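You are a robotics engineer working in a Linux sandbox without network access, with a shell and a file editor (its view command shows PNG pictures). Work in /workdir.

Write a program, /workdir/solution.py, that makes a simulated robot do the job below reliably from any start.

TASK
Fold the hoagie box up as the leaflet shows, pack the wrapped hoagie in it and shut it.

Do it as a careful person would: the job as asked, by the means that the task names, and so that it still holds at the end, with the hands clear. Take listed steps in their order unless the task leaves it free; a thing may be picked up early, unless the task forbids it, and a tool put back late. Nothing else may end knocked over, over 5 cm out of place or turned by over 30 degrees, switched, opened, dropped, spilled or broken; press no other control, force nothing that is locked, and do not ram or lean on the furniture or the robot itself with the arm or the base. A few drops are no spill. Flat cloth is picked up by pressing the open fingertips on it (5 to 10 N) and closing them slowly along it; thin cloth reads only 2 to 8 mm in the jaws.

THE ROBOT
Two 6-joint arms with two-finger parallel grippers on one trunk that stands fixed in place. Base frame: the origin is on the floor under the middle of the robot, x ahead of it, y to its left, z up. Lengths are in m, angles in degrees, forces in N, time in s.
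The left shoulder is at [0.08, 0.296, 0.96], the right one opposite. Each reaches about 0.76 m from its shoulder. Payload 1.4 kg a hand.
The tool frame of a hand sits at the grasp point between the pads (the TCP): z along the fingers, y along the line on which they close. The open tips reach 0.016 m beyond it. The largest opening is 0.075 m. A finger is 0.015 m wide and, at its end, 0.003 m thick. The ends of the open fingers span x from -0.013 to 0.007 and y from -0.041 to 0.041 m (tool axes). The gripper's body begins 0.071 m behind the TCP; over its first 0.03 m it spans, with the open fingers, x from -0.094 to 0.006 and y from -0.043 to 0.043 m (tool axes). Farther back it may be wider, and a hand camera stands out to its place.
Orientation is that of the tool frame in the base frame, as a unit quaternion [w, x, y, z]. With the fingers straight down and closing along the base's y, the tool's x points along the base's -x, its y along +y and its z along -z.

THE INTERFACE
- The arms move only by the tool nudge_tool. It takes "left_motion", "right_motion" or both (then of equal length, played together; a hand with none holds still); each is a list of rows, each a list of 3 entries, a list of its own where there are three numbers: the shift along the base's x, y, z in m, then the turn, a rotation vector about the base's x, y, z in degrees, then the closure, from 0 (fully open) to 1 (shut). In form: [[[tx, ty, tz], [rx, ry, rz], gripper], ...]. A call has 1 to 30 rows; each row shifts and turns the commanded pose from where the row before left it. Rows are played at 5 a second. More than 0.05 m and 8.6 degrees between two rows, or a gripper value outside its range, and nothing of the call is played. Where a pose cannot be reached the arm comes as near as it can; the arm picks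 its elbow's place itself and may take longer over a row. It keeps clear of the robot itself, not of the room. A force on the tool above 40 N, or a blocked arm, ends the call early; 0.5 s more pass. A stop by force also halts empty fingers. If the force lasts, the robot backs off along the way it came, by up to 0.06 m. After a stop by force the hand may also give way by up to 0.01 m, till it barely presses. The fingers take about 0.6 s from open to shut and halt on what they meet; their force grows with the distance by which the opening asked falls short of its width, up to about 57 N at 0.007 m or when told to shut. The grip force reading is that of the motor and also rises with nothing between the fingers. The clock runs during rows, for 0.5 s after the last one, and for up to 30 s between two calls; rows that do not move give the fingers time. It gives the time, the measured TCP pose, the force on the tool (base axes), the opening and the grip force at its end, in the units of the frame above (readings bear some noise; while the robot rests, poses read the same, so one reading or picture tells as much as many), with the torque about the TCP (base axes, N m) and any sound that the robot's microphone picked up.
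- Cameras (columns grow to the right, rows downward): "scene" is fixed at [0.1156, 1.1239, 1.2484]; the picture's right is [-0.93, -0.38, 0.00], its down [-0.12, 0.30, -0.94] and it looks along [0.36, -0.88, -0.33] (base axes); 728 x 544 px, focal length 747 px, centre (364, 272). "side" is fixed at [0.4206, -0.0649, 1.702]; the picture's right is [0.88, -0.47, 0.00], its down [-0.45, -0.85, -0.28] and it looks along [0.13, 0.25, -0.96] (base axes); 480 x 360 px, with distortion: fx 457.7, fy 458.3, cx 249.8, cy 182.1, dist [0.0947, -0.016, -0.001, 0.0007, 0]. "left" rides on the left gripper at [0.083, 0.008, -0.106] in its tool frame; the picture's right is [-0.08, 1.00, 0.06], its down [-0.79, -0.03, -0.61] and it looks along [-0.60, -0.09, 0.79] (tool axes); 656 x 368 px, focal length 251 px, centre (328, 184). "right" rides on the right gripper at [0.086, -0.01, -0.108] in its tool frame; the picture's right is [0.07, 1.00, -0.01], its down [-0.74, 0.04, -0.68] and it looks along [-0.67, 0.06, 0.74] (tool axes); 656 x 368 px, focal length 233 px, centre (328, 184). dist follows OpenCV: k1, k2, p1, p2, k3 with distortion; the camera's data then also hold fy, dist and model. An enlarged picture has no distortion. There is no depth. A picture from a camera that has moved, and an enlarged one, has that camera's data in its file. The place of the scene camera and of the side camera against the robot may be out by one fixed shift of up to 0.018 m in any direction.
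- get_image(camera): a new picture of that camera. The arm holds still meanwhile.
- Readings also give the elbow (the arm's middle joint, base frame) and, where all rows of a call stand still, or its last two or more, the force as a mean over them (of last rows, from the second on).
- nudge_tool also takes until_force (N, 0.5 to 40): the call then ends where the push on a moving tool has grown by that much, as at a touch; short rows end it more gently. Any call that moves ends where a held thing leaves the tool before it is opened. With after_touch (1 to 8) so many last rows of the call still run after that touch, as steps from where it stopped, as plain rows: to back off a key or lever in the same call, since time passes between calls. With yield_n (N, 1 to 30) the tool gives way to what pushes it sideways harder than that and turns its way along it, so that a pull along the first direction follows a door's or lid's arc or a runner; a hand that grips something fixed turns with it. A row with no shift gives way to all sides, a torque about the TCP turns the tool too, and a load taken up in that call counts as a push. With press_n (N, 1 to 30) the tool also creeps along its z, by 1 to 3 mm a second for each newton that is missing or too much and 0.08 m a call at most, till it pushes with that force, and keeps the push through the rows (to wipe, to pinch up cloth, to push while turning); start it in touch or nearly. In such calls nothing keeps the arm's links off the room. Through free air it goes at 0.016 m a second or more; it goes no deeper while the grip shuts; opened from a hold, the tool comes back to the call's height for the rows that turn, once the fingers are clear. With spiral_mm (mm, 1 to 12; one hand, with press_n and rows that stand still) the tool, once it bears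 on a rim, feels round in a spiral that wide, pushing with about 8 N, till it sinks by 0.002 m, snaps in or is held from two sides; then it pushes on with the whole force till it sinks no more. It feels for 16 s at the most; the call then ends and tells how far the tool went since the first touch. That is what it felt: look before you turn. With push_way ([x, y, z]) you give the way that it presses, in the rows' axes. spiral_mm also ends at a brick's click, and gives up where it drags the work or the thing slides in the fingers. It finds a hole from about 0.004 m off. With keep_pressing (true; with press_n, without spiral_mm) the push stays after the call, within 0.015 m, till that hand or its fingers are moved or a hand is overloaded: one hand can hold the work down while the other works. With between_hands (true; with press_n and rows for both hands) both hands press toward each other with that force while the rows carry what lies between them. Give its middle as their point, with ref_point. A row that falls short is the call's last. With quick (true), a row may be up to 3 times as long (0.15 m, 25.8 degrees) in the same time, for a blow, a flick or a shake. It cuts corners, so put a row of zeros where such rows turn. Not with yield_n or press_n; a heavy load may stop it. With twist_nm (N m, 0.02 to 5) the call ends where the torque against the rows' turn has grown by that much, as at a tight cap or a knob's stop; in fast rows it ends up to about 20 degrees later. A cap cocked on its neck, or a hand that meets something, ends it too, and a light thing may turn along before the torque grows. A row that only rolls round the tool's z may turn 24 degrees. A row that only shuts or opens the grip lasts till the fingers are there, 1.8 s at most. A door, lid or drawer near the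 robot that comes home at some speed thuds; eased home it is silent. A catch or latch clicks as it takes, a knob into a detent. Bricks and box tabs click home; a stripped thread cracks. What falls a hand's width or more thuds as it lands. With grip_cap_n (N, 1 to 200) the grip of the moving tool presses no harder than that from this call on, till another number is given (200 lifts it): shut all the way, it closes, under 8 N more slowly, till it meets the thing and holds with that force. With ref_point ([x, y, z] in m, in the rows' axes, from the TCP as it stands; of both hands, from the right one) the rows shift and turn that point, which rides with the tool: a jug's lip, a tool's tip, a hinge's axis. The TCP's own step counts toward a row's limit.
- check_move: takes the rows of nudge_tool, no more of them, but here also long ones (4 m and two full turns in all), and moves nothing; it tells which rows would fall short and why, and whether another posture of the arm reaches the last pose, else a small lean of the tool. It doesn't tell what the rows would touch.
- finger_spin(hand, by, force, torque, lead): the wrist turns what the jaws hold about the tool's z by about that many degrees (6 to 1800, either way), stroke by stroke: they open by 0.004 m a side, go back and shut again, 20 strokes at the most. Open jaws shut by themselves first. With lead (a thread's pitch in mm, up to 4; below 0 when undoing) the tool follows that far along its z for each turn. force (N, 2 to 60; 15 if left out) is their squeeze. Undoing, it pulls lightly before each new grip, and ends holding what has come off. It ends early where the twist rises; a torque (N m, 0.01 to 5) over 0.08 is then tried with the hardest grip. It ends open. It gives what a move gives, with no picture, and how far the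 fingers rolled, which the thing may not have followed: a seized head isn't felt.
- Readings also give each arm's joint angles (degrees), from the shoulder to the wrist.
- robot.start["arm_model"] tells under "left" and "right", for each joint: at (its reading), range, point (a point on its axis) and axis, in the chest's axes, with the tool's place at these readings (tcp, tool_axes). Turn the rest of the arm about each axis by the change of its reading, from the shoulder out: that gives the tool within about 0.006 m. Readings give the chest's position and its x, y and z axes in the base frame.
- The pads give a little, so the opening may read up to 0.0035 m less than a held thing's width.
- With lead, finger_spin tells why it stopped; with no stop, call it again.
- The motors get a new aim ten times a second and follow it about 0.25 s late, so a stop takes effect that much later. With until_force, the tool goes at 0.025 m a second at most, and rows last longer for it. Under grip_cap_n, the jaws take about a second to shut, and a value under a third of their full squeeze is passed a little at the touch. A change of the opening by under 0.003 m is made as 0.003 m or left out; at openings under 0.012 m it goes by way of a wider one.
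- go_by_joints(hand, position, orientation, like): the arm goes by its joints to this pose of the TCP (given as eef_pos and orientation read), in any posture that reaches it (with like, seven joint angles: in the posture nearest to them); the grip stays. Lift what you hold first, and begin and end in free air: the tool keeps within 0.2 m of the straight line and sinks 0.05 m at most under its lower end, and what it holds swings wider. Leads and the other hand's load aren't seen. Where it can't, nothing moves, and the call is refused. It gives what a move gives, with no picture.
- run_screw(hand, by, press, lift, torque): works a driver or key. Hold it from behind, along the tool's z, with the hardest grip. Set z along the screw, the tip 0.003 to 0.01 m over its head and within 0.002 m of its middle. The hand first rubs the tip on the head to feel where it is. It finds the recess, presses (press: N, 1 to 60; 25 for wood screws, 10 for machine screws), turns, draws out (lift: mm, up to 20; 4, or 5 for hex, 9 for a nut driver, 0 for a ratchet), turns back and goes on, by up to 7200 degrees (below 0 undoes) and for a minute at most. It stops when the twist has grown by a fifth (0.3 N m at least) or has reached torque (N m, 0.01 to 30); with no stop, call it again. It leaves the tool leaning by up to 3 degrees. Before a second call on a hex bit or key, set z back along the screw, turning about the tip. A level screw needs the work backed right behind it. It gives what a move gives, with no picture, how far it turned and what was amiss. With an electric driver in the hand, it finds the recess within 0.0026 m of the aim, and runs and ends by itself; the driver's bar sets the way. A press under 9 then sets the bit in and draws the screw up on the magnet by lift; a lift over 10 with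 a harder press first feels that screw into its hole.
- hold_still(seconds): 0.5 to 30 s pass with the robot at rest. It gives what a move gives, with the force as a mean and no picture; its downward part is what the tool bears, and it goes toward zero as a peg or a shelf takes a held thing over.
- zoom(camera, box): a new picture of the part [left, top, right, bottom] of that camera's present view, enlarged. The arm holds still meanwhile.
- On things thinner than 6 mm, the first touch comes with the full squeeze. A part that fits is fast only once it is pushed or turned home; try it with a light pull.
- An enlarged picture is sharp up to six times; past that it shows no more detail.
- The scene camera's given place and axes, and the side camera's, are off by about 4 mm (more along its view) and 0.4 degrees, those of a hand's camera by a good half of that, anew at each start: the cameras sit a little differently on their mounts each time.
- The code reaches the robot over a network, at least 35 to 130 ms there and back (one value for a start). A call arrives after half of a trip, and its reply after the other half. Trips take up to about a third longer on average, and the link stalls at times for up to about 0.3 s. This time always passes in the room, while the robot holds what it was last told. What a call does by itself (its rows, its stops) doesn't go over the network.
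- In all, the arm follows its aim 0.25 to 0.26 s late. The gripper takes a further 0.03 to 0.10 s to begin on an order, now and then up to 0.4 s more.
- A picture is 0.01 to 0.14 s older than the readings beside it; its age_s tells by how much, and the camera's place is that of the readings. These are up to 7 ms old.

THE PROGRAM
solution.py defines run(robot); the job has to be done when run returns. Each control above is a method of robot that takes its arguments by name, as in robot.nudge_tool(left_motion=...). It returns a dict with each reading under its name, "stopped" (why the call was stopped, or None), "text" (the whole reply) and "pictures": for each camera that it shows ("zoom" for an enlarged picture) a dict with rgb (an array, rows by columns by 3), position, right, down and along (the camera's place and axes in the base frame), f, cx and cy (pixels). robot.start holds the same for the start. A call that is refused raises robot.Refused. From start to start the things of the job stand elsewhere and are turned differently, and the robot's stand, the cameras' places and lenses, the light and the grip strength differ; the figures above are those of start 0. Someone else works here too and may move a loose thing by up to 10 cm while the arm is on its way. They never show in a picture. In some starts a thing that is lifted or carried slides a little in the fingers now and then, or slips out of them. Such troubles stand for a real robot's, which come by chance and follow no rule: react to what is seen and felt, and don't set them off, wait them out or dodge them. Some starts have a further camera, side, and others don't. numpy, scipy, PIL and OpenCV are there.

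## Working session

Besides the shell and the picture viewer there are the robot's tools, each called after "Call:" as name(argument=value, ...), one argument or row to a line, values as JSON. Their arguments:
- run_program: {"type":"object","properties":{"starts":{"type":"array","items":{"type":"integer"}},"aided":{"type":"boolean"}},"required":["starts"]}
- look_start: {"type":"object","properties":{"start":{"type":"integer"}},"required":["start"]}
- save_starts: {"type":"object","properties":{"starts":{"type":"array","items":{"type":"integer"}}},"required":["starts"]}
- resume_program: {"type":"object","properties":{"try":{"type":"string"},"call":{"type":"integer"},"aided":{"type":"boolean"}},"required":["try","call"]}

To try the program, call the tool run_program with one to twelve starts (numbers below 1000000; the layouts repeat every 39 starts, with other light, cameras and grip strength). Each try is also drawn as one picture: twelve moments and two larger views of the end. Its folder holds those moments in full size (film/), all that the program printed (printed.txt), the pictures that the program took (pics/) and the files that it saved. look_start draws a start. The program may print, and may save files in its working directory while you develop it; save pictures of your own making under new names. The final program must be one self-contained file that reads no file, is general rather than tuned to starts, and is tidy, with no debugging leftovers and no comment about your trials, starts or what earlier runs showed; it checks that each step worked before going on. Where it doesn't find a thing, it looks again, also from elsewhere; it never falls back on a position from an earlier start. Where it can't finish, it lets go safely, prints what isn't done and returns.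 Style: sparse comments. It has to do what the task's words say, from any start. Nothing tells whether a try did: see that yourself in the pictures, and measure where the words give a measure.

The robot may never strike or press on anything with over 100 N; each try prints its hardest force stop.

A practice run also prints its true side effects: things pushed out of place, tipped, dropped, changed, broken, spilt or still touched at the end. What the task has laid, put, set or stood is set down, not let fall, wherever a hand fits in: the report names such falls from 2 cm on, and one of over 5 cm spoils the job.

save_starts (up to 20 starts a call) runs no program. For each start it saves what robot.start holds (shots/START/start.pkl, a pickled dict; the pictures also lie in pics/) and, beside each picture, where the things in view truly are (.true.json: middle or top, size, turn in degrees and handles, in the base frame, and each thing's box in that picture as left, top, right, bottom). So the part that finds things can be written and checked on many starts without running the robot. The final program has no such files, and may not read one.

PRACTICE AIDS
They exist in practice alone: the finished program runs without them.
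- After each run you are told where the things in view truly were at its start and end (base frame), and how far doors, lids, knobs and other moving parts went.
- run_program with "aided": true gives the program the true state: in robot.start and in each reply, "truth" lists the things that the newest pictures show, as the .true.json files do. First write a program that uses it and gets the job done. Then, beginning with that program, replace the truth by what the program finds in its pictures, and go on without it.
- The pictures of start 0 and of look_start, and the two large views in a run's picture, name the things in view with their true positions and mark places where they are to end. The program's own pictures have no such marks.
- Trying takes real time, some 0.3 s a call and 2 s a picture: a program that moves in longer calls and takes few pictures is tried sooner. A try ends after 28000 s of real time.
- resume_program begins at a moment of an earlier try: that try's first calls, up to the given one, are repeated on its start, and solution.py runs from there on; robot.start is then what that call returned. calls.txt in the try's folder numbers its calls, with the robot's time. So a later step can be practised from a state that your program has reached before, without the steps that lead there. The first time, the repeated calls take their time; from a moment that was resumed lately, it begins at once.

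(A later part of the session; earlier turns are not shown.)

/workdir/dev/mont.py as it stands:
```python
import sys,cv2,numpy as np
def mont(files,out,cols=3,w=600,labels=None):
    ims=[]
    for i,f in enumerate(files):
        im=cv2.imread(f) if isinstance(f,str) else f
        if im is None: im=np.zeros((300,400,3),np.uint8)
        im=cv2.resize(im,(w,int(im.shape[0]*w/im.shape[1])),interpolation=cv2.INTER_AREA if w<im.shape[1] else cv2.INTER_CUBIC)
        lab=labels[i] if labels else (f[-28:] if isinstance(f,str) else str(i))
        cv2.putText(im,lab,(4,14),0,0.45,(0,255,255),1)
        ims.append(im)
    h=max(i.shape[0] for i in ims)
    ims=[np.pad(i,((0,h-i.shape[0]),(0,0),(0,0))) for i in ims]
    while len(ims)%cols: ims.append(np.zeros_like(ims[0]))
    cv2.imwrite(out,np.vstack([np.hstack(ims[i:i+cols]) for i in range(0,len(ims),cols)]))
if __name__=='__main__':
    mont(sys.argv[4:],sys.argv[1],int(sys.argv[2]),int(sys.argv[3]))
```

```bash
cd /workdir && for f in walls e21 e22 e23 e26 side; do echo "#### $f"; cat dev/$f.py; done
```

```text
#### walls
def back(b,B0):
    L=lambda t,**k:wingpose(t,**{'r':92,'v':98,'yaw':22,**k}); b.hint(B=B0)
    hold(b,'right',(-36,-15),O(-46,20,95),16,up=90)
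    b.go(left=[L(B0+20,v=200),L(B0-10,v=180,r=80),L(B0-10)]); b.st('under',['left'])
    b.go(left=[L(t,M=.3) for t in np.linspace(B0,130,9)],step=20); b.st('130',['left'],need='B')
    b.go(left=[L(142,M=.75)],step=10); b.st('142',['left'],need='B'); S=78
    b.zoom([0,0,60],150)
    b.go(left=[L(t,M=.3*max(t-S,0)/(135-S)) for t in np.linspace(135,S-15,6)]+[L(S-15,v=185,r=120)],step=20); b.st('off',[],need='B'); b.hint(B=S)
    unhold(b,'right')
def fgrip(tilt,phi,g=1,r=36,v=-45,lean=20,N=0):
    (c,s),(C,S)=cs(tilt),cs(phi)
    return np.array([52.5-105*c-r*C,v,1.5+105*s+r*S]),O(phi-90,lean,90),g,np.array([0,0,-N])
def tipF(b,B0):
    L=lambda t,**k:wingpose(t,**{'r':172,'v':75,'yaw':34,'d':-7,**k}); T=23
    b.go(left=[L(B0+15,v=190,r=185),L(B0+15)],right=[fgrip(T,50,.1,r=120)]); b.go(left=[L(t) for t in (B0-15,46)]); b.st('tipped',['left'])
    q=fgrip(T,T); R=fgrip(0,50)[1]
    b.go(right=[(fgrip(T,T+10,r=85)[0],R,.1),(q[0],R,.1)],step=15); b.zoom([0,0,60],150)
    b.go(right=[(q[0],R,1)]); b.st('pinch',['right']); log(b.r['right_opening'])
    b.go(left=[L(B0,v=130,r=200),([30,230,170],O(-15,-40,0),1)])
    b.go(right=[fgrip(12,60,N=3),fgrip(4,72,N=3),fgrip(0,85,N=5),fgrip(0,98,N=5)],step=12); b.st('F90',['right'],need='F'); b.zoom([0,0,60],150)
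    b.go(right=[fgrip(0,68),fgrip(0,68,.4)]); b.go(right=fgrip(0,68,.4,r=100)); b.st('off',[])
def frontpose(t,M=0,r=48,v=-60):
    c,s=cs(t); d=np.interp(t,[20,90,175],[10,4,0])
    R=O(np.interp(t,[40,100],[-28,-15]),38,100)
    return np.array([-52.5-r*c-d*s,v,1.5+r*s-d*c]),R,1,M*1000/r*np.array([s,0,c])
def front(b,F0):
    P=frontpose; q=P(F0-12); b.hint(F=F0)
    hold(b,'left',(28,50),O(-12,-20,-90),24,up=80)
    b.go(right=[(q[0]+[-20,-10,70],q[1],1),(q[0]+[-20,-10,0],q[1],1),q]); b.st('under',['right'])
    b.go(right=[P(t,M=.3) for t in np.linspace(F0,130,6)],step=12); b.st('130',['right'],need='F'); S=86
    b.go(right=[P(141,M=.55)],step=12); b.st('141',['right'],need='F')
    b.zoom([0,0,60],120)
    b.go(right=[P(t,M=.3*max(t-S,0)/(135-S)) for t in np.linspace(135,S-20,6)],step=12); q=P(S-20); b.hint(F=S)
    b.go(right=[(q[0]+[-15,-20,60],q[1],1)]); b.st('off',[])
    p,R=b.at('left'); b.go(left=[(p+[0,0,2],R,1),(p+[-20,10,80],R,1)]); b.st('done',[],need='FB')
def walls(b):
    b.go(left=([60,220,110],wingpose(30)[1],1))
    back(b,17)
    tipF(b,78); b.pic('side'); b.frame()
    front(b,52)
#### e21
def run(robot):
    b=Bot(robot); b.pic('side'); b.frame(); go(b)
def go(b):
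    L=lambda t,**k:wingpose(t,**{'r':92,'v':98,'yaw':22,**k}); S=72; s=1; H=lambda t,M=0:hardpose(t,M,r=68,v=75)
    b.hint(B=S,lw=30)
    b.go(left=[L(t,M=.3*max(t-S,0)/(135-S)) for t in np.linspace(135,S-12,6)]+[H(58)],step=20); b.st('off',['left'],need='B')
    b.go(left=[H(t,M=.3*(t-S)/65) for t in (75,90,105,120,135)],step=12); b.st('135',['left'],need='B'); b.frame()
    for t,M in ((142,.6),(148,.9),(152,1.2),(154,1.5),(156,1.8)):
        b.go(left=[H(t,M)],step=8); b.st(str(t),need='B'); B=ang(b,'B',160); assert B>130
        if B>152: break
    b.wait(8); b.zoom([0,0,40],130); b.st('held',[],need='B')
    b.go(left=[H(145,.4)]+[H(t,M=.3*max(t-92,0)/60) for t in (130,110,90,72)],step=10); b.st('off',[],need='B'); b.hint(B=92)
    b.go(left=[([85,185,65],O(-8,-55,0),1),([0,230,130],O(-8,-40,0),1)]); unhold(b,'right'); b.st('off',[],need='B')
#### e22
def run(robot):
    b=Bot(robot); b.pic('side'); b.frame(); go(b)
def go(b):
    s=1; B0=86; b.hint(B=95,Lid=-15,lw=30,lbe=-40,rbe=-44)
    L=lambda t,**k:wingpose(t,**{'r':172,'v':75,'yaw':34,'d':-7,**k}); T=23
    b.go(left=[L(B0+15,v=190,r=185),L(B0+15)],right=[fgrip(T,50,.1,r=120)]); b.go(left=[L(t) for t in (B0-15,B0-28)]); b.st('tipped',[]); b.hint(B=65)
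    q=fgrip(T,T); R=fgrip(0,50)[1]
    b.go(right=[(fgrip(T,T+10,r=85)[0],R,.1),(q[0],R,.1)],step=15)
    b.go(right=[(q[0],R,1)]); b.st('pinch',[]); assert b.r['right_opening']>.001 or not b.r['t']
    b.go(left=[L(B0+10,v=130,r=200),([-20,210,150],O(0,-20,45),1)]); b.hint(B=88)
    b.go(right=[fgrip(12,60,N=3),fgrip(4,72,N=3),fgrip(0,85,N=5),fgrip(0,94,N=10)],step=12); b.st('F90',[],need='F'); b.hint(F=90); b.frame()
    ear(b,s,-1,90,end=122); b.hint(lfe=80)
    mv(b,s,[([20,210,110],O(-25,-30,90),1)]); B=ang(b,'B',88); b.hint(B=B); b.frame()
    ear(b,s,1,B,end=135,e0=-38); b.hint(lbe=80); B=ang(b,'B',85); b.frame()
    W=wingpinch
    mv(b,s,[([-10,180,130],O(-15,-35,90),1),W(B-5,25,.3,back=55),W(B-5,25,.3)]); mv(b,s,[W(B-5,25)]); log(b.r['left_opening'])
    mv(b,s,[W(85,0),W(90,-14)]); b.wait(2); b.st('wing',['left'])
    mv(b,s,[W(85,-5),W(85,-5,.3)]); mv(b,s,[W(85,-5,.3,back=60)]); b.st('wing',[]); b.hint(B=90,lw=0)
    chainup(b,s)
    q=chainpose(15); mv(b,s,[(q[0]+[0,45,10],q[1],1),q])
    mv(b,s,[chainpose(a,M=.15) for a in (35,50,65,80,90)],step=15); b.st('90',[]); assert ang(b,'lo',90)>70
    C=lambda e,**k:chainpose(90,e,M=.15,back=np.interp(e,[110,150],[128,120]),**k)
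    mv(b,s,[C(e) for e in (20,45,70,90)],step=12); b.st('roll',['left'])
    b.go(right=[fgrip(0,93,N=10)])
    for e in (110,130,155): mv(b,s,[C(e)],step=12); b.st(str(e),['left'])
    q=chainpose(90,180,back=117); mv(b,s,[(*q[:2],1)],step=12); b.st('180',['left']); log(b.r['left_opening'])
    mv(b,s,[(*q[:2],.5)]); b.st('loose',[]); b.go(right=[fgrip(0,88),fgrip(0,88,.5)]); b.st('free',[]); b.zoom([0,110,50],60)
#### e23
def run(robot):
    b=Bot(robot); b.pic('side'); b.frame(); go(b)
def go(b):
    s=1; B0=86; b.hint(B=95,Lid=-15,lw=30,lbe=-40,rbe=-44)
    b.hint(B=92,F=88,lfe=78); p,R=b.at('right'); b.st('0',['right']); b.go(right=[(p,R,1,np.array([0,0,-22.]))],step=10); b.st('N',['right']); b.frame()
    mv(b,s,[([-20,210,110],O(-10,-40,50),1)]); B=ang(b,'B',88); b.hint(B=B); b.frame()
    ear(b,s,1,B,end=128,e0=-38); b.hint(lbe=80); assert ang(b,'lbe',80)>65; B=ang(b,'B',85); b.frame()
    W=wingpinch
    mv(b,s,[([-10,180,130],O(-15,-35,90),1),W(B-5,25,.3,back=55),W(B-5,25,.3)]); mv(b,s,[W(B-5,25)]); log(b.r['left_opening'])
    mv(b,s,[W(85,0),W(90,-14)]); b.wait(2); b.st('wing',['left'])
    mv(b,s,[W(85,-5),W(85,-5,.3)]); mv(b,s,[W(85,-5,.3,back=45)]); b.st('wing',[]); b.hint(B=90,lw=0)
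    chainup(b,s)
    q=chainpose(15); mv(b,s,[(q[0]+[0,45,10],q[1],1),q])
    mv(b,s,[chainpose(a,M=.15) for a in (35,50,65,80,90)],step=15); b.st('90',[]); assert ang(b,'lo',90)>70
    C=lambda e,**k:chainpose(90,e,M=.15,back=np.interp(e,[110,150],[128,120]),**k)
    mv(b,s,[C(e) for e in (20,45,70,90)],step=12); b.st('roll',['left'])
    b.go(right=[fgrip(0,91,N=20)])
    for e in (110,130,155): mv(b,s,[C(e)],step=12); b.st(str(e),['left'])
    q=chainpose(90,180,back=117); mv(b,s,[(*q[:2],1)],step=12); b.st('180',['left']); log(b.r['left_opening'])
    mv(b,s,[(*q[:2],.5)]); b.st('loose',[]); b.go(right=[fgrip(0,88),fgrip(0,88,.5)]); b.st('free',[]); b.zoom([0,110,50],60)
#### e26
def run(robot):
    b=Bot(robot); b.pic('side'); b.frame(); go(b)
def go(b):
    b.hint(B=88,F=88,Lid=-10,lfe=90,lbe=90,lo=90,lt=90,li=90,rbe=-35)
    R=chainpose(90,180)[1]; p,Q=b.at('right')
    b.go(left=[([-15,112,20],R,.5),([-30,112,100],R,.5)],right=[(p,Q,1),(p,Q,.5)],grip_cap_n=200)
    b.go(left=[fpinch(88,.4,r=105)],right=[(p+[0,-20,45],Q,.5)]); b.st('free',[]); b.frame()
    b.go(left=[fpinch(88,.4)],right=[([-80,-290,120],O(8,20,-20),1)]); b.go(left=[fpinch(88)]); b.st('pinch',['left']); log(b.r['left_opening'])
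    q=fpinch(88,r=38)[:3]; b.go(left=[q,into(b,q,.41,0,0)],step=15); b.st('carried',['left']); b.pic('side'); b.frame(); log(b.o)
    if not b.r['t']: b.o[:2]=.41,0; b.P['left']=q[:2]; b.P['right']=(np.array([-80,-200,120.]),O(8,20,-20))
    s=-1; H=holder(b,s); b.go(left=[H(N=22)],step=10); b.st('N',['left']); b.frame()
    ear(b,s,-1,88,end=124); b.hint(rfe=80)
    mv(b,s,[([-20,210,110],O(-10,-40,50),1)]); b.frame()
    ear(b,s,1,88,end=128,e0=-38); b.hint(rbe=80); assert ang(b,'rbe',80)>65; b.frame()
    chain(b,s)
    p,Q=b.at('left'); b.go(left=[(p,Q,1),(p,Q,.5)]); b.go(left=[(p+[-20,20,70],Q,.5)]); b.st('end',[])
#### side
def holder(b,s):
    G=mir((*b.at(HAND[-s]),1),s); F0=ang(b,'F',88)
    def H(F=88,N=0,roll=0,tilt=0,up=0):
        q=turned(G,np.array([-52.5,0,1.5]),Ry(F-F0)); q=turned(turned(q,np.array([52.5,0,0.]),Ry(tilt)),np.array([0,-180,0.]),Rx(roll))
        return mir((q[0]+[0,0,up],q[1],1,np.array([0,0,-N])),s)
    return H
def chain(b,s):
    h=HAND[s]; o=HAND[-s]; H=holder(b,s); P=chainpinch; R=Rz(12)@P(0,36)[1]
    b.go(**{h:[mir(q,s) for q in (([-20,250,100],R,.3),([-30,280,40],R,.3))],o:[H(roll=7,tilt=4,N=-1)]}); b.st('lifted',[])
    mv(b,s,[([-20,228,34],R,.3),([-20,218,42],R,.3)],step=15); mv(b,s,[([-20,218,42],R,1)]); b.st('pinch',[h]); log(b.r[h+'_opening'])
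    assert b.r[h+'_opening']>.001 or not b.r['t']
    b.go(**{h:[mir(P(30,M=.15,u=-20),s)],o:[H(N=3)]},step=8); b.go(**{o:[H(N=22)]},step=10); b.st('down',[h]); b.frame()
    mv(b,s,[P(a,M=.15,u=-20) for a in (50,75)],step=15); b.wait(2); b.st('68',[h])
    mv(b,s,[P(45,u=-20),P(45,g=.4,u=-20)]); mv(b,s,[P(45,g=.4,back=45,u=-20)]); b.st('off',[]); b.frame(); b.hint(**{h[0]+'o':25})
    q=chainpose(15); mv(b,s,[(q[0]+[0,45,10],q[1],1),q])
    mv(b,s,[chainpose(a,M=.15) for a in (35,50,65,80,90)],step=15); b.st('90',[]); assert ang(b,h[0]+'o',90)>70
    C=lambda e,**k:chainpose(90,e,M=.15,back=np.interp(e,[110,150],[128,120]),**k)
    mv(b,s,[C(e) for e in (20,45,70,90,110,130,155)],step=12); b.st('roll',[h]); R=C(180)[1]
    click(b,s)
def click(b,s):
    h=HAND[s]; R=O(-27,0,0)
    for w in (10,8.5,11.5):
        g=1-w/75
        for i in range(3):
            mv(b,s,[([-12,112,28],R,g)]); b.st(f'w{w}',[h]); log(b.r[h+'_opening'],b.r[h+'_gripper_force'])
            if not b.r['stopped']: break
        for z,N in ((20,6),(12,8)):
            mv(b,s,[([-12,112,z],R,g,np.array([0,0,-N]))],step=6); b.st(f'z{z}',[h]); log(b.r[h+'_opening'],b.r[h+'_gripper_force'])
            if 'heard' in b.r: break
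        if 'heard' in b.r: break
    mv(b,s,[([-12,112,22],R,g)]); mv(b,s,[([-12,112,24],R,.5)],grip_cap_n=200); mv(b,s,[([-20,112,90],R,.5)]); b.st('loose',[]); assert ang(b,h[0]+'o',90)>80
    b.hint(**{h[0]+k:90 for k in ('o','t','i','fe','be')})
def servo(b,s,Q,n=3,tol=2.5,cor=None,lim=22,step=10):
    h=HAND[s]; cor=np.zeros(3) if cor is None else cor
    for i in range(n):
        mv(b,s,[(np.array(q[0],float)+cor,*q[1:]) for q in (Q if i==0 else Q[-1:])],step=step)
        e=Q[-1][0]-mir(b.at(h),s)[0] if b.r['t'] else np.zeros(3)
        if np.linalg.norm(e)<tol: break
        cor=cor+e*.9; cor*=min(1,lim/np.linalg.norm(cor))
    return cor
def ear(b,s,w,wait=3,dv=20):
    k='lr'[s<0]+'bf'[w<0]+'e'; h=HAND[s]; A=np.array
    R0,R1=(O(8,-20,90),)*2 if w<0 else (O(-25,-45,60),O(-42,-45,60))
    P=lambda a,v,R,f=(0,0),z=32:(A([w*(52.5-a),112.4+v,z]),R,1,A([-w*f[0],f[1],0.]))
    if w<0: mv(b,s,[P(-22,60,R0,z=90),P(-22,34,R0)])
    else: mv(b,s,[P(30,95,R0,z=70),P(-42,85,R0),P(-48,32,R0)])
    c=servo(b,s,[P(0,30,R0,(2.5,0)),P(25,28,R1,(2.5,-.5))]); b.st('  a',[h],need=[k])
    c=servo(b,s,[P(24,0,R1,(0,-3))],cor=c*.5); b.st('  b',[h])
    c=servo(b,s,[P(24,-dv,R1,(-1,-2.5))],cor=c); b.st('  c',[h]); b.wait(wait)
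    mv(b,s,[P(28,0,R1,(0,-1)),P(28,22,R1),(P(28,25,R1)[0]-70*R1[:,2],R1,1)],step=15); b.st(k,[],need=[k]); b.hint(**{k:82})
    assert ang(b,k,80)>68
```

```bash
cd /workdir && for f in lid e31 wing e32 shut_ok e34; do echo "#### $f"; cat dev/$f.py; done
```

```text
#### lid
def lidpose(q,L): return turned(q,np.array([52.5,0,62.6]),Ry(-L))
def wingp(w,g=1,back=0,L=0,l=26,r=58):
    R=O(0,-45,-90); q=(np.array([52.5,104.8+l,62.6+r])-back*R[:,2],R,g)
    return lidpose(turned(q,np.array([52.5,104.8,0]),Rz(w)),L)
def both(b,Q,**kw): b.go(left=Q,right=[mir(q,-1) for q in Q],**kw)
def servo2(b,Q,n=3,tol=3,cor=None,lim=25,step=10):
    cor=cor or {h:np.zeros(3) for h in Q}
    for i in range(n):
        b.go(**{h:[(np.array(q[0],float)+cor[h],*q[1:]) for q in (W if i==0 else W[-1:])] for h,W in Q.items()},step=step)
        e={h:(W[-1][0]-b.at(h)[0])*bool(b.r['t']) for h,W in Q.items()}
        if max(map(np.linalg.norm,e.values()))<tol: break
        for h in Q: cor[h]=cor[h]+e[h]*.9; cor[h]*=min(1,lim/np.linalg.norm(cor[h]))
    return cor
def sym(Q): return {'left':Q,'right':[mir(q,-1) for q in Q]}
def pack(b):
    h=b.truth().get('wrapped hoagie',{'centre':[.616,-.139,.753],'yaw':-10}); p=b.F.T@(np.array(h['centre'])-b.o)*1000; p[2]=8
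    R=b.F.T@Rz(h['yaw'])@O(-22,0,0); Z=np.array([0,0,1.])
    b.go(right=[([20,-240,150],R,0),(p+70*Z,R,0)]); servo(b,-1,[mir((p,R,0),-1)])
    b.go(right=[(p,R,1)],grip_cap_n=6); b.wait(1); b.st('grip',['right']); log(b.r['right_opening'],b.r['right_gripper_force'])
    b.go(right=[(p+25*Z,R,1)],step=8); b.wait(1); b.st('lift',['right']); log(b.r['right_opening'],b.truth().get('wrapped hoagie'))
    R=Rz(90)@O(-22,0,0)
    b.go(right=[([120,-270,35],Rz(45)@O(-22,0,0),1),([-5,-270,35],R,1),([-5,-250,95],R,1),([-5,0,95],R,1)],step=20); b.st('over',['right'])
    c=servo(b,-1,[mir(([-3,0,50],R,1),-1)]); c=servo(b,-1,[mir(([-3,0,11],R,1),-1)],cor=c); b.st('in',['right'])
    b.go(right=[([-3,0,12],R,.1)],grip_cap_n=200); b.go(right=[([-8,-20,100],R,.1),([-40,-200,150],R,.1)]); b.pic('side'); log(b.truth().get('wrapped hoagie'))
def wings(b):
    W=wingp; b.frame()
    both(b,[([20,230,150],O(-10,-40,-70),.2),W(0,.2,50,-5)]); both(b,[W(0,.2,0,-5)]); both(b,[W(0,1,0,-5)]); b.st('pinch'); log(b.r['left_opening'],b.r['right_opening']); b.hint(Lid=0)
    both(b,[(*W(w,L=-3),np.array([0,0,-3.])) for w in (25,50,70,88)],step=12); b.hint(lw=88,rw=88); b.wait(3); b.st('88')
    both(b,[W(60),W(60,.5)]); b.hint(lw=50,rw=50); both(b,[W(60,.5,50)]); b.st('off',[]); b.frame()
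def flat(b):
    B=ang(b,'B',89); u=52.5+61*cs(B)[0]+58*cs(B+ang(b,'Lid',-8))[0]
    def Q(v,front,rear,yaw=0,f=0): return (np.array([u+(rear-front)/2,v,116]),Rz(yaw)@O(0,-50,-90),1-(front+rear)/75,np.array([0,-f,0.]))
    both(b,[Q(175,22,53,15)]); c=servo2(b,sym([Q(125,22,53,10,3),Q(82,22,53,5,6)])); b.st('in')
    c=servo2(b,sym([Q(80,22,r,3,5) for r in (43,33,23,13)]+[Q(76,16,6,0,3)]),cor=c,n=1); b.st('in')
    both(b,[Q(76,8,2)],step=8); b.st('flat',[]); b.wait(3); b.st('flat',[]); log(b.r['left_opening'],b.r['right_opening'])
    both(b,[Q(80,22,22)]); both(b,[Q(125,22,22),Q(170,22,22,20)],step=15); b.st('off',[]); b.hint(lw=95,rw=95)
def takeF(b,s,v=45):
    h=HAND[s]; b.frame()
    mv(b,s,[fpinch(88,.55,r=95,v=v)]); mv(b,s,[fpinch(88,.55,v=v)]); mv(b,s,[fpinch(88,v=v)]); assert b.r[h+'_opening']>.001 or not b.r['t']
    b.go(**{h:[holder(b,-s)(N=20)]},step=10); b.st('hold',[h]); b.frame()
def dropF(b,s):
    h=HAND[s]; p,Q=b.at(h); b.go(**{h:[(p,Q,1),(p,Q,.55)]}); mv(b,s,[fpinch(88,.55,r=95,v=65),([-60,170,120],O(-10,-25,-80),.55)])
def wing1(b,s,hold=3):
    h=HAND[s]; B=ang(b,'B',89); u=52.5+61*cs(B)[0]+38*cs(B+ang(b,'Lid',-8))[0]
    def Q(v,front,w=75,f=(0,0),z=98): return (np.array([u-front+w/2,v,z]),O(-3,-58,-90),1-w/75,np.array([-f[0],-f[1],0.]))
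    def A(w,l=35):
        c,n=cs(w); return Q(104.8+l*c,l*n+8*c,75,4*np.array(cs(w-10)))
    mv(b,s,[Q(200,40,z=120),Q(190,-22),Q(140,-22)])
    c=servo(b,s,[A(0),A(30),A(55)],n=2); b.st('a',[h])
    c=servo(b,s,[A(75),A(95)],cor=c,n=2); b.st('b',[h])
    c=servo(b,s,[A(115),A(135)],cor=c,n=2); b.st('b',[h]); assert ang(b,h[0]+'w',120)>100
    c=servo(b,s,[Q(80,20,w,(-2,3)) for w in (60,48,36)]+[Q(78,16,22,(0,2))],cor=c,n=1); b.st('c',[h])
    mv(b,s,[Q(78,8,10)],step=8); b.st('flat',[]); b.wait(hold); b.st('flat',[]); log(b.r[h+'_opening'])
    mv(b,s,[Q(82,22,44)]); mv(b,s,[Q(125,22,44),Q(170,22,44)],step=15); b.st('off',[]); b.hint(**{h[0]+'w':95}); assert ang(b,h[0]+'w',90)>80
#### e31
def wingp(w,g=1,back=0,L=0,l=26,r=56,lean=52,f=(0,0,0)):
    R=O(0,-lean,-90); q=(np.array([52.5,104.8+l,62.6+r])-back*R[:,2],R,g,np.array(f,float))
    return lidpose(turned(q,np.array([52.5,104.8,0]),Rz(w)),L)
def wing2(b,s,H):
    h=HAND[s]; o=HAND[-s]; W=lambda *a,**k:wingp(*a,L=-5,**k); k=h[0]+'w'
    for w in (30,60,90,110,125):
        b.hint(**{k:w}); mv(b,s,[W(w,f=(0,0,-2))],step=12)
        if w>80: b.st(str(w),[h])
    b.wait(3); b.hint(**{k:72})
    mv(b,s,[W(100),W(75),W(75,.6)]); mv(b,s,[W(75,.6,45)]); b.st('off',[]); b.frame(); u=57.5
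    def Q(v,front,w=75,f=(0,0),z=112): return (np.array([u-front+w/2,v,z]),O(3,-55,-90),1-w/75,np.array([-f[0],-f[1],0.]))
    mv(b,s,[([10,165,135],W(45)[1],.6),Q(160,32,60),Q(128,32,60)])
    b.go(**{h:[mir(Q(108,32,60,(.5,4)),s),mir(Q(86,28,60,(-1,3)),s)],o:[mir(H(2.5),-s)]},step=10); b.st('in'); assert ang(b,k,120)>100
    b.go(**{h:[mir(Q(82,20,36,(0,2)),s)],o:[mir(H(1.5),-s)]},step=5); b.st('in',[h])
    b.go(**{h:[mir(Q(82,8,10),s)],o:[mir(H(0),-s)]},step=5); b.st('flat',[h]); log(b.r[h+'_opening'],b.r[h+'_gripper_force']); b.hint(**{k:175})
    return lambda f,w=10,v=82:Q(v,w/2+3,w,(0,f))
def run(robot):
    b=Bot(robot); b.pic('side'); b.frame(); go(b)
def go(b):
    b.hint(B=89,F=90,Lid=-5,**{a+k:90 for a in 'lr' for k in ('o','t','i','fe','be')})
    W=wingp
    both(b,[([20,230,150],O(-10,-40,-70),.2),W(0,.2,50,-5)]); both(b,[W(0,.2,0,-5)]); both(b,[W(0,1,0,-5)]); b.st('pinch'); log(b.r['left_opening'],b.r['right_opening'])
    H=wing2(b,1,lambda f:W(0,L=-5,f=(0,-f,-2)))
    H=wing2(b,-1,H); b.wait(4)
    both(b,[H(0,50)]); both(b,[H(0,50,125),H(0,50,170)],step=15); b.st('off',[]); b.zoom([0,0,100],90)
#### wing
def wingp(w,g=1,back=0,L=0,l=26,r=56,lean=52,f=(0,0,0)):
    R=O(0,-lean,-90); q=(np.array([52.5,104.8+l,62.6+r])-back*R[:,2],R,g,np.array(f,float))
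    return lidpose(turned(q,np.array([52.5,104.8,0]),Rz(w)),L)
def wing2(b,s,H):
    h=HAND[s]; o=HAND[-s]; W=lambda *a,**k:wingp(*a,L=-5,**k); k=h[0]+'w'
    for w in (30,60,90,110,125):
        b.hint(**{k:w}); mv(b,s,[W(w,f=(0,0,-2))],step=12)
        if w>80: b.st(str(w),[h])
    b.wait(3); b.hint(**{k:72})
    mv(b,s,[W(100),W(75),W(75,.6)]); mv(b,s,[W(75,.6,45)]); b.st('off',[]); b.frame(); u=57.5
    def Q(v,front,w=75,f=(0,0),z=112): return (np.array([u-front+w/2,v,z]),O(3,-55,-90),1-w/75,np.array([-f[0],-f[1],0.]))
    mv(b,s,[([10,165,135],W(45)[1],.6),Q(160,32,60),Q(128,32,60)])
    b.go(**{h:[mir(Q(108,32,60,(.5,4)),s),mir(Q(86,28,60,(-1,3)),s)],o:[mir(H(2.5),-s)]},step=10); b.st('in'); assert ang(b,k,120)>100
    b.go(**{h:[mir(Q(82,20,36,(0,2)),s)],o:[mir(H(1.5),-s)]},step=5); b.st('in',[h])
    b.go(**{h:[mir(Q(82,8,10),s)],o:[mir(H(0),-s)]},step=5); b.st('flat',[h]); log(b.r[h+'_opening'],b.r[h+'_gripper_force']); b.hint(**{k:175})
    return lambda f,w=10,v=82:Q(v,w/2+3,w,(0,f))
#### e32
def tuckp(L,T,g=1,back=0,l=32,v=-20,f=(0,0,0),lean=55):
    R=O(0,lean,90); q=(np.array([52.5,v,164.1+l])-back*R[:,2],R,g,np.array(f,float))
    return lidpose(turned(q,np.array([52.5,0,164.1]),Ry(-T)),L)
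def lidA(L,M=.3,d=6,r=48,v=55,bias=5):
    c,s=cs(L); C,S=cs(min(L+bias,90))
    return np.array([52.5-r*s+d*c,v,62.6+r*c+d*s*.6]),O(-5,-48,0),1,M*1000/r*np.array([-C,0,-S])
def tuckB(L,T,M=0,ML=None,d=4,l=36,v=-30):
    p=tuckp(L,T,l=l,v=v)[0]; c,s=cs(L+T); n=np.array([-c,0,-s]); t=np.array([s,0,-c]); N=M*1000/l
    Ft=0 if ML is None else (N*(l+101.5*cs(T)[0])-ML*1000)/(101.5*cs(T)[1])
    return p-d*n,O(np.interp(L+T,[60,160],[-18,-42]),25,90),1,n*N+t*Ft
def run(robot):
    b=Bot(robot); b.pic('side'); b.frame(); go(b)
def go(b):
    b.hint(B=90,F=90,Lid=-10,**{a+k:90 for a in 'lr' for k in ('o','t','i','fe','be','w')}); P=tuckp
    b.go(right=[([40,-190,230],O(0,55,90),.3),P(-8,0,.3,70),P(-8,0,.3)],left=[([40,200,130],O(-5,-48,-20),1)]); b.go(right=[P(-8,0)]); b.st('pinch',['right']); log(b.r['right_opening'])
    for T in (35,60,82): b.go(right=[P(-3,T,f=(1,0,-4))],step=12); b.hint(T=T)
    b.st('T',['right']); b.wait(3); b.hint(T=42)
    b.go(right=[P(-5,45),P(-5,45,.6)]); b.go(right=[P(-5,45,.6,60)]); b.st('off',[]); b.frame()
    q=tuckB(-5,45,d=15); b.go(right=[(q[0]+[-15,-20,25],q[1],1),q])
    c=None
    for Q in ([(-5,50,0),(0,70,.2,.2)],[(10,88,.3,.3)],[(32,95,.3,.3)]):
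        c=servo(b,-1,[mir(tuckB(*x),-1) for x in Q],cor=c,n=2); b.st('B',['right']); b.hint(Lid=Q[-1][0],T=Q[-1][1])
    assert ang(b,'T',90)>80
    b.go(left=[lidA(32,0,30,v=150),lidA(32,0,30),lidA(32,0)]); b.st('A')
    c={'left':np.zeros(3),'right':MIR@c}
    for L,T in ((40,105),(47,120),(57,118),(67,112)):
        c=servo2(b,{'left':[lidA(L,.25)],'right':[tuckB(L,T,.3,.08)]},cor=c,n=2,step=6); b.st(str(L)); b.hint(Lid=L,T=T)
    b.zoom([0,0,80],90); assert ang(b,'T',110)>98
    b.go(left=[lidA(72,.4)],right=[tuckB(67,100,d=12)],step=8); b.st('72'); b.zoom([0,0,80],90)
    b.go(left=[lidA(82,.5),lidA(92,.5)],right=[([-60,-45,125],O(-25,20,90),1)],step=6); b.st('90'); b.hint(Lid=90,T=90)
    R=O(-15,30,90); b.go(right=[([-32,-45,90],R,1),([-32,-45,65],R,1),([-32,-45,65],R,1,[0,0,-10])],step=8); b.st('press'); b.wait(12); b.st('held',[])
    b.go(left=[lidA(90,0),lidA(90,0,100,v=120)],right=[([-32,-45,66],R,1),([-50,-120,150],R,1)]); b.st('free',[]); b.wait(5); b.st('free',[]); b.zoom([0,0,60],90)
#### shut_ok
def tuckp(L,T,g=1,back=0,l=32,v=-20,f=(0,0,0),lean=55):
    R=O(0,lean,90); q=(np.array([52.5,v,164.1+l])-back*R[:,2],R,g,np.array(f,float))
    return lidpose(turned(q,np.array([52.5,0,164.1]),Ry(-T)),L)
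def lidA(L,M=.3,d=4,r=74,v=0,bias=0):
    c,s=cs(L); C,S=cs(min(L+bias,90))
    return np.array([52.5-r*s+d*c,v,62.6+r*c+d*s*.6]),O(0,-30,-90),1,M*1000/r*np.array([-C,0,-S])
def tuckB(L,T,M=0,ML=None,d=4,l=40,v=0):
    p=tuckp(L,T,l=l,v=v)[0]; c,s=cs(L+T); n=np.array([-c,0,-s]); t=np.array([s,0,-c]); N=M*1000/l
    Ft=0 if ML is None else (N*(l+101.5*cs(T)[0])-ML*1000)/(101.5*cs(T)[1])
    return p-d*n,O(np.interp(L+T,[60,160],[-18,-45]),22,90),1,n*N+t*Ft
def run(robot):
    b=Bot(robot); b.pic('side'); b.frame(); go(b)
def go(b):
    b.hint(B=90,F=90,Lid=-10,**{a+k:90 for a in 'lr' for k in ('o','t','i','fe','be','w')}); P=tuckp
    q=tuckB(-8,46,d=15); b.go(right=[(q[0]+[-15,-20,25],q[1],1),q])
    c=None
    for Q in ([(-8,46,0),(10,49,.06,.2),(24,54,.1,.3)],[(27,72,.22,.3)],[(29,108,.3,.3)]):
        c=servo(b,-1,[mir(tuckB(*x),-1) for x in Q],cor=c,n=2); b.st('B',['right']); b.hint(Lid=Q[-1][0],T=Q[-1][1])
    assert ang(b,'T',90)>80
    b.go(left=[lidA(30,0,30,v=150),lidA(30,0,30),lidA(30,0)]); b.st('A')
    c=None
    for L,T in ((34,118),(44,118),(54,118),(66,112)):
        c=servo2(b,{'left':[lidA(L,.3)],'right':[tuckB(L,T,.23,.05)]},cor=c,n=2,step=6,lim=15); b.st(str(L)); b.hint(Lid=L,T=T)
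    b.zoom([0,0,80],90); assert ang(b,'T',110)>98 and ang(b,'Lid',66)>58
    q=tuckB(67,100,d=25,l=25); b.go(left=[lidA(74,.4)],right=[q],step=8); b.st('72'); b.zoom([0,0,80],90)
    b.go(right=[([-80,-200,120],O(-15,30,90),1)]); b.go(left=[lidA(82,.5),lidA(90,.8)],step=6); b.st('90',['left']); b.hint(Lid=90,T=90)
    b.wait(12); b.st('held',[])
    b.go(left=[lidA(90,0),lidA(90,0,100,v=120)]); b.st('free',[]); b.wait(5); b.st('free',[]); b.zoom([0,0,60],90)
#### e34
import cv2
def run(robot):
    b=Bot(robot); b.pic('side'); b.frame(); go(b)
def go(b):
    D=[]; T=b.truth(); b.F=np.eye(3); b.o=np.array([.42,.03,b.o[2]])
    P=[([-60,130,170],(0,0,0)),([-50,110,90],(-20,-20,0)),([-50,110,90],(0,-20,-90)),([-40,130,70],(-40,-20,-90)),([40,150,110],(0,-50,-90)),([0,160,90],(-10,-58,0)),([0,150,110],(-30,-45,60)),([-30,230,90],(8,-20,90)),([-20,130,80],(-30,0,0)),([-50,110,90],(0,-20,-90)),([20,130,130],(-50,0,0)),([-60,130,170],(0,0,0))]
    for p,o in P:
        both(b,[(p,O(*o),1)]); r={k:v for k,v in b.r.items() if k not in ('pictures','truth')}
        D.append((r,{h:b.pic(h) for h in SIDE},dict(getattr(b,'cmd',{}))))
    pickle.dump((T,D),open('cal.pkl','wb'))
```

```bash
cd /workdir && for f in model dry res orient; do echo "#### $f"; cat dev/$f.py; done; cat dev/last.sh dev/pv.sh dev/mk.sh; ls /tmp/cal*.py
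```

```text
#### model
import numpy as np, cv2
from scipy.spatial.transform import Rotation as Rot
from scipy.spatial import cKDTree
np.set_printoptions(precision=1,suppress=True,linewidth=200)
def rv(v): return Rot.from_rotvec(np.radians(v)).as_matrix()
def Rz(a): return rv([0,0,a])
def Rx(a): return rv([a,0,0])
def Ry(a): return rv([0,a,0])
DOWN=np.diag([-1.,1,-1])
MIR=np.diag([1.,-1,1])
def mirror(p,R): return MIR@np.array(p,float),MIR@R@MIR
def ik(side,tip,R):
    """tip in base frame mm (chest z=960). returns dict of joints and elbow/wrist points or None"""
    z=R[:,2]; Wp=np.array(tip,float)-182*z-44*R[:,0]
    d=Wp[:2]-[60,300*side]; a=np.arctan2(d[1],d[0]); e=np.array([np.cos(a),np.sin(a),0]); n=np.array([-e[1],e[0],0])
    j5=np.degrees(np.arcsin(z@n)); pit=np.arctan2(z@e,-z[2])   # 0 = down, + = outwards
    dirv=e*np.sin(pit)-np.array([0,0,1])*np.cos(pit)
    P4=Wp-74*dirv; S=np.array([60,300*side,960.])+20*e
    r=(P4-S)@e; h=P4[2]-S[2]; L=np.hypot(r,h)
    if L>515: return dict(ok=False,L=L,j=[np.nan]*6,pts=None)
    a1=np.arctan2(h,r)+np.arccos((264**2+L*L-252.3**2)/(2*264*L)); E=S+264*(e*np.cos(a1)+np.array([0,0,1])*np.sin(a1))
    f=P4-E; a2=np.arctan2(f[2],f@e)
    j2=90-np.degrees(a1); j3=np.degrees(a1-a2)+13.8; j4=90-np.degrees(pit)+np.degrees(a2)-13.8
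    x0=-(e*np.cos(pit)+np.array([0,0,1])*np.sin(pit)); y0=np.cross(z,x0)
    j6=np.degrees(np.arctan2(R[:,0]@y0,R[:,0]@x0))
    j=[np.degrees(a),j2,j3,j4,j5,j6]
    ok=abs(j4)<86 and abs(j5)<86 and abs(j6)<116 and j3<173 and j2<116
    return dict(ok=ok,L=L,j=np.array(j),pts=(S,E,P4,Wp))
def grid(lo,hi,s=4):
    ax=[np.linspace(a,b,max(2,int((b-a)/s)+1)) for a,b in zip(lo,hi)]
    G=np.stack(np.meshgrid(*ax,indexing='ij'),-1).reshape(-1,3)
    return G[((G==lo)|(G==hi)).any(1)]
def _finger():
    P=[]
    for h in np.arange(0,85,2.):
        x0=np.interp(h,[0,8,17,40,55,66,77,78,85],[-7,-9,-15,-38,-57,-94,-94,-44,-44]); t=np.interp(h,[0,22,60,85],[3,6,22,22])
        for x in np.linspace(x0,6,int((6-x0)/3)+2): P+=[(x,0,-h),(x,t,-h)]
        for y in np.linspace(0,t,int(t/3)+2): P+=[(x0,y,-h),(6,y,-h)]
    return np.array(P)
FING=_finger()
def cyl(c,r,h0,h1,s=5):
    return np.array([(c+r*np.cos(a),r*np.sin(a),-h) for h in np.arange(h0,h1,s) for a in np.arange(0,6.28,s/r)])
BODY=np.vstack([grid([-94,-43,-101],[6,43,-84]),grid([-94,-15,-125],[-74,15,-101]),cyl(-44,30,100,215)])
CAM=np.vstack([grid([-15,-5,-133],[75,5,-123]),grid([70,-15,-140],[104,15,-106])])
def hand(p,R,g):
    o=37.5*(1-g); T=lambda P:P@R.T+np.array(p,float)
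    return {'f+':T(FING+[0,o,0]),'f-':T((FING+[0,o,0])*[1,-1,1]),'body':T(BODY),'cam':T(CAM)}
def arm(pts,s=8):
    out=[]
    for a,b,r in ((pts[1],pts[2],38),(pts[2],pts[3],36)):
        for t in np.linspace(0,1,int(np.linalg.norm(b-a)/s)+2): out.append((*(a+(b-a)*t),r))
    return np.array(out)
# panels: name -> (parent, pivot(u,v), axis(u,v), polygon in flat coordinates)
PAN={'base':(None,None,None,[(-52.5,-115.7),(52.5,-115.7),(52.5,115.7),(-52.5,115.7)]),
 'F':('base',(-52.5,0),(0,1),[(-52.5,-112.4),(-52.5,112.4),(-113.5,112.4),(-113.5,-112.4)]),
 'B':('base',(52.5,0),(0,-1),[(52.5,-112.4),(113.6,-112.4),(113.6,112.4),(52.5,112.4)]),
 'Lid':('B',(113.6,0),(0,-1),[(113.6,-104.8),(215.1,-104.8),(215.1,104.8),(113.6,104.8)]),
 'T':('Lid',(215.1,0),(0,-1),[(215.1,-100),(255,-100),(269.5,-85),(269.5,85),(255,100),(215.1,100)])}
for c,s in (('l',1),('r',-1)):
    m=lambda P:[(u,v*s) for u,v in P]
    ear=[(55,112.4),(111,112.4),(111,136),(94.5,160.5),(55,160.5)]
    PAN[c+'fe']=('F',(0,112.4*s),(s,0),m([(-u,v) for u,v in ear])); PAN[c+'be']=('B',(0,112.4*s),(s,0),m(ear))
    PAN[c+'w']=('Lid',(0,104.8*s),(s,0),m([(115,104.8),(208,104.8),(190,156),(157,156),(138,146),(123,128)]))
    PAN[c+'o']=('base',(0,115.7*s),(s,0),m([(-53,115.7),(53,115.7),(53,176.8),(-53,176.8)]))
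    PAN[c+'t']=(c+'o',(0,176.8*s),(s,0),m([(-50,176.8),(50,176.8),(50,183.5),(-50,183.5)]))
    PAN[c+'i']=(c+'t',(0,183.5*s),(s,0),m([(-50,183.5),(50,183.5),(47,244),(-47,244)]))
def frames(A):
    T={'base':(np.eye(3),np.zeros(3))}
    for k,(par,piv,ax,_) in PAN.items():
        if par is None: continue
        R=rv(np.array([*ax,0.])*A.get(k,0)); c=np.array([*piv,1.5]); R0,t0=T[par]; T[k]=(R0@R,R0@(c-R@c)+t0)
    return T
def pdist(P,k,T):
    R,t=T[k]; Q=(P-t)@R; poly=np.array(PAN[k][3],float); e=np.roll(poly,-1,0)-poly
    d=Q[:,None,:2]-poly; s=np.clip((d*e).sum(-1)/(e*e).sum(-1),0,1); dd=np.linalg.norm(d-s[...,None]*e,axis=-1).min(1)
    cr=e[:,0]*d[...,1]-e[:,1]*d[...,0]; ins=(cr>=0).all(1)|(cr<=0).all(1); dd[ins]=0
    return np.hypot(dd,np.maximum(abs(Q[:,2]-1.5)-1.5,0))
def check(A,left=None,right=None,centre=(430,0,740),yaw=0,lim=8,tag=''):
    T=frames(A); out=[]; H={}; F=Rz(yaw); AR={}
    for nm,side,q in (('L',1,left),('R',-1,right)):
        if q is None: continue
        p,R,g=q; H[nm]=h=hand(p,R,g); k=ik(side,F@np.array(p,float)+centre,F@R)
        o=f"{nm}:"+('' if k['ok'] else 'IK!')+f"L{k['L']:.0f} j456{np.array(k['j'][3:]).round().astype(int) if k['pts'] else ''}"
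        if k['pts']: AR[nm]=arm([(x-centre)@F for x in k['pts']])
        for part,P in h.items():
            if P[:,2].min()<(lim if part[0]!='f' else -1): o+=f" {part}/table{P[:,2].min():.0f}"
            W=P@F.T+centre; st=np.hypot(np.maximum(W[:,0]-150,0),np.maximum(W[:,2]-893,0)).min()
            if st<45: o+=f" {part}/stand{st:.0f}"
            for pn in PAN:
                d=pdist(P,pn,T).min()
                if d<lim: o+=f" {part}/{pn}{d:.0f}"
        if nm in AR:
            for pn in ('Lid','T','lw','rw'):
                d=(pdist(AR[nm][:,:3],pn,T)-AR[nm][:,3]).min()
                if d<lim: o+=f" arm/{pn}{d:.0f}"
        out.append(o)
    if len(H)==2:
        a,b=[np.vstack(list(H[k].values())) for k in 'LR']; d=cKDTree(a).query(b[::3])[0].min()
        if d<45: out.append(f'hands{d:.0f}')
    print(tag,' | '.join(out))
def draw(A,left=None,right=None,views=((-60,30),(0,90),(-90,0),(180,0)),sc=0.9,W=440,Hh=340):
    T=frames(A); ims=[]
    for az,el in views:
        d=np.array([np.cos(np.radians(az+180))*np.cos(np.radians(el)),np.sin(np.radians(az+180))*np.cos(np.radians(el)),np.sin(np.radians(el))])
        r=np.array([-np.sin(np.radians(az+180)),np.cos(np.radians(az+180)),0]); up=np.cross(d,r)
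        pr=lambda P:np.stack([W/2+sc*(P@r),Hh*(0.8-0.3*el/90)-sc*(P@up)],-1).astype(np.int32)
        im=np.full((Hh,W,3),255,np.uint8)
        for q,col in ((left,(200,120,60)),(right,(60,160,60))):
            if q is None: continue
            for P in hand(*q).values():
                x=pr(P); x=x[(x[:,0]>=0)&(x[:,0]<W)&(x[:,1]>=0)&(x[:,1]<Hh)]; im[x[:,1],x[:,0]]=col
        for k in PAN:
            R,t=T[k]; cv2.polylines(im,[pr(np.c_[np.array(PAN[k][3]),np.full(len(PAN[k][3]),1.5)]@R.T+t)],True,(0,0,200),1,cv2.LINE_AA)
        ims.append(im)
    return np.hstack(ims)
if __name__=='__main__':
    import pickle
    s=pickle.load(open('shots/12/start.pkl','rb'))
    for h,sd in (('left',1),('right',-1)):
        q=s[h+'_orientation']; R=Rot.from_quat([*q[1:],q[0]]).as_matrix(); print(ik(sd,np.array(s[h+'_eef_pos'])*1000+16*R[:,2],R)['j'],s[h+'_joint angles'])
    import json
    for p,q,o,j in json.load(open('runs/018_start10/poses.json')):
        R=Rot.from_quat([*q[1:],q[0]]).as_matrix(); print(ik(1,np.array(p)*1000+16*R[:,2],R)['j'],j)
#### dry
"""dry run: python3 dev/dry.py x y yaw func files...  (b.hint(angles) sets the box state)"""
import sys,os; sys.path.insert(0,'/workdir/dev'); os.chdir('/tmp')
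import model as M, numpy as np
from scipy.spatial import cKDTree
x,y,yaw=map(float,sys.argv[1:4]); G={}
exec(''.join(open('/workdir/dev/'+f).read() for f in ['lib0.py','kin.py']+sys.argv[5:]),G)
Bot=G['Bot']; rv,logR=G['rv'],G['logR']
class Dry(Bot):
    def __init__(s):
        s.o=np.array([x,y,.735]); s.F=M.Rz(yaw); s.A={}; s.g={'left':0,'right':0}; s.r=__import__('collections').defaultdict(float); s.n=0; s.seen=set()
        s.P={'left':(np.array([-80,200,220.]),M.DOWN),'right':(np.array([-80,-200,220.]),M.DOWN)}
    def hint(s,**A): s.A.update(A)
    def at(s,h): return s.P[h]
    aim=at
    def frame(s): pass
    def pic(s,*a): pass
    def zoom(s,*a): pass
    def wait(s,*a): pass
    def st(s,*a,**k): pass
    def truth(s): return {}
    def go(s,left=None,right=None,**kw):
        import inspect; ln=inspect.stack()[1]; ways={h:w if isinstance(w,list) else [w] for h,w in (('left',left),('right',right)) if w is not None}
        s.n+=1; T=M.frames(s.A); W={}
        for i in range(max(map(len,ways.values()))):
            P0=dict(s.P); g0=dict(s.g); Fo={}
            for h,w in ways.items():
                p,R,*g=w[min(i,len(w)-1)]; s.P[h]=(np.array(p,float),R); s.g[h]=g[0] if g else s.g[h]; Fo[h]=g[1] if len(g)>1 else None
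            for t in (.34,.67,1):
                H={}
                def warn(k,v):
                    if k not in W or v<W[k][0]: W[k]=(v,i+t)
                for h in s.P:
                    p=P0[h][0]+t*(s.P[h][0]-P0[h][0]); R=rv(t*logR(s.P[h][1]@P0[h][1].T))@P0[h][1]; H[h]=M.hand(p,R,g0[h]+t*(s.g[h]-g0[h]))
                    if h not in ways: continue
                    pw,Rw=s.o*1000+s.F@p,s.F@R; sd=G['SIDE'][h]; c=h[0].upper()
                    if Fo[h] is not None and t==1: pw,Rw=G['loaded'](sd,pw,Rw,s.F@np.array(Fo[h],float))
                    k=M.ik(sd,pw,Rw)
                    if k['L']>505: warn(c+' reach',515-k['L'])
                    if k['pts']:
                        for j,lim in ((3,83),(4,68),(5,112),(2,168)):
                            if abs(k['j'][j])>lim: warn(f'{c} j{j+1}',-abs(k['j'][j]))
                        A=M.arm([(q-s.o*1000)@s.F for q in k['pts']])
                        for pn in ('Lid','T','lw','rw'):
                            d=(M.pdist(A[:,:3],pn,T)-A[:,3]).min()
                            if d<5: warn(f'{c} arm/{pn}',d)
                    for part,P in M.hand(pw,Rw,s.g[h]).items():
                        d=np.hypot(np.maximum(P[:,0]-150,0),np.maximum(P[:,2]-893,0)).min()
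                        if d<20: warn(f'{c} {part}/stand',d)
                    for part,P in H[h].items():
                        Q=P if part[0]!='f' else P[np.linalg.norm(P-p,axis=1)>62]
                        if Q[:,2].min()<7: warn(f'{c} {part}/table',Q[:,2].min())
                        if part[0]!='f' or kw.get('free'):
                            for pn in M.PAN:
                                d=M.pdist(P,pn,T).min()
                                if d<5: warn(f'{c} {part}/{pn}',d)
                a,b=[np.vstack(list(H[k].values())) for k in H]; d=cKDTree(a).query(b[::5],distance_upper_bound=30)[0].min()
                if d<15: warn('hands',d)
        if W: print(s.n,ln.function,ln.lineno-OFF,' '.join(f'[{k} {v[0]:.0f} @{v[1]:.1f}]' for k,v in W.items()))
OFF=sum(len(open('/workdir/dev/'+f).readlines()) for f in ['lib0.py','kin.py']+sys.argv[5:-1])
b=Dry(); eval(sys.argv[4],G,{'b':b})
#### res
"""res.py run t files...: build solution.py to resume run (number) at the last call ending by robot time t; prints the call number"""
import sys,glob,pickle,re,numpy as np
d=glob.glob(f'/workdir/runs/{int(sys.argv[1]):03d}_*')[0]; t=float(sys.argv[2])
R=[r for r in pickle.load(open(d+'/rec.pkl','rb')) if r.get('t',0)<=t+.06][-1]
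st={'z0':float(R.get('z0',.7305)),**{h:(R[h][0][0].tolist(),R[h][0][1].tolist(),float(R[h][2]) if len(R[h])>2 else 1-R[h][1]['opening']/.075) for h in ('left','right')}}
open('/workdir/solution.py','w').write(f'RESUME={st!r}\n'+''.join(open('/workdir/dev/'+f).read() for f in ['lib0.py','kin.py']+sys.argv[3:]))
L=open(d+'/calls.txt').read().splitlines(); print(d.split('/')[-1])
best=min(L,key=lambda l:min([abs(float(x)-t) for x in re.findall(r'(\d+\.\d+) s',l)] or [1e9])); print(best[:100])
#### orient
import sys; sys.path.insert(0,'/workdir/dev')
import model as M, numpy as np, itertools
from model import Rx,Ry,Rz,DOWN
from scipy.spatial import cKDTree
def O(a,b,c): return Ry(a)@Rx(b)@Rz(c)@DOWN
def margins(side,p,R,g,T,other=None,xs=(400,440),y=80,skip=(),near=22,yaw=0):
    m={}; H=M.hand(p,R,g); P=np.vstack([H['f+'][::7],H['f-'][::7],H['body'][::9],H['cam'][::5]]); far=np.linalg.norm(P-p,axis=1)>np.hypot(near,37.5*(1-g))
    F=Rz(yaw)
    def put(k,v): m[k]=min(m.get(k,1e9),v)
    for x in xs:
        c=np.array([x,y,740.]); k=M.ik(side,F@p+c,F@R); put('reach',(512-k['L'])*1.)
        if not k['pts']: return m
        j=k['j']; put('j4',(88-abs(j[3]))*2); put('j5',(75-abs(j[4]))*2); put('j6',(118-abs(j[5]))*2); put('j3',(172-j[2])*2)
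        W=P@F.T+c; put('stand',np.hypot(np.maximum(W[:,0]-150,0),np.maximum(W[:,2]-893,0)).min()-12)
        pts=[(q-c)@F for q in k['pts']]; A=M.arm(pts,20); d=pts[3]-pts[2]; e=pts[2]-pts[0]; n=np.cross([0,0,1],e); a5=np.cross(d,n); a5/=np.linalg.norm(a5)
        A=np.vstack([A,[*(pts[3]+a5*48),34],[*pts[2],40]])
        for pn in ('Lid','T','lw','rw'): put('arm/'+pn,(M.pdist(A[:,:3],pn,T)-A[:,3]).min())
        put('arm/table',(A[:,2]-A[:,3]).min())
        if other is not None: put('hands',min(other.query(P)[0].min(),(other.query(A[:,:3])[0]-A[:,3]).min())-8)
    Q=P[np.linalg.norm(P-p,axis=1)>62]; put('table',Q[:,2].min())
    for pn in M.PAN:
        put(pn,M.pdist(Q if pn in skip else P[far] if pn!='base' else Q,pn,T).min())
    return m
def cloud(p,R,g): return cKDTree(np.vstack(list(M.hand(np.array(p,float),R,g).values()))[::3])
def search(side,states,A=range(-60,31,15),B=range(-60,61,15),C=range(-150,181,30),cost=None,top=4,cap=20,g=1,tag='',**kw):
    out=[]; S=[(np.array(p,float),M.frames(a)) for p,a in states]
    for a,b,c in itertools.product(A,B,C):
        R=O(a,b,c); w=(1e9,'')
        for p,T in S:
            m=margins(side,p,R,g,T,**kw); w=min(w,min((v,k) for k,v in m.items()))
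            if w[0]<-5: break
        out.append((min(w[0],cap)-(cost(R) if cost else 0),a,b,c,w))
    out.sort(reverse=True); print(tag,' | '.join(f'({a},{b},{c}) {w[1]} {w[0]:.0f} s{s:.0f}' for s,a,b,c,w in out[:top]))
def behind(R,n,g=1,h=45):
    """how far the finger's flank stands out in front of its tip along n (mm)"""
    P=M.FING[M.FING[:,2]>-h]; P=np.vstack([P,P*[1,-1,1]]); d=P@R.T@n; return d.max()-d[P[:,2]>-1].max()
#!/bin/bash
d=$(ls -d /workdir/runs/*|tail -1); echo $d; cat $d/log.txt 2>/dev/null || find $d -name log.txt -exec cat {} \; ; ls $d/pics | grep png | grep -v ^000 | tr '\n' ' '; date
#!/bin/bash
# pv.sh cols width [glob]: montage of last run's pictures
d=${RUN:-$(ls -d /workdir/runs/*|tail -1)}
python3 - "$d" "$@" <<'P'
import sys,glob,cv2,numpy as np
sys.path.insert(0,'/workdir/dev')
from mont import mont
d=sys.argv[1]; cols=int(sys.argv[2]); w=int(sys.argv[3]); pats=sys.argv[4:] or ['*zoom']
fs=[f for p in pats for f in sorted(glob.glob(f'{d}/pics/{p}.png'))]
mont([(255*(cv2.imread(f)/255.)**0.75).astype(np.uint8) for f in fs],'/workdir/view/m.png',cols,w,[f.split('/')[-1][:-4] for f in fs])
P
#!/bin/bash
cat "$@" > /workdir/solution.py; python3 -m py_compile /workdir/solution.py
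/tmp/cal1.py
/tmp/cal2.py
```

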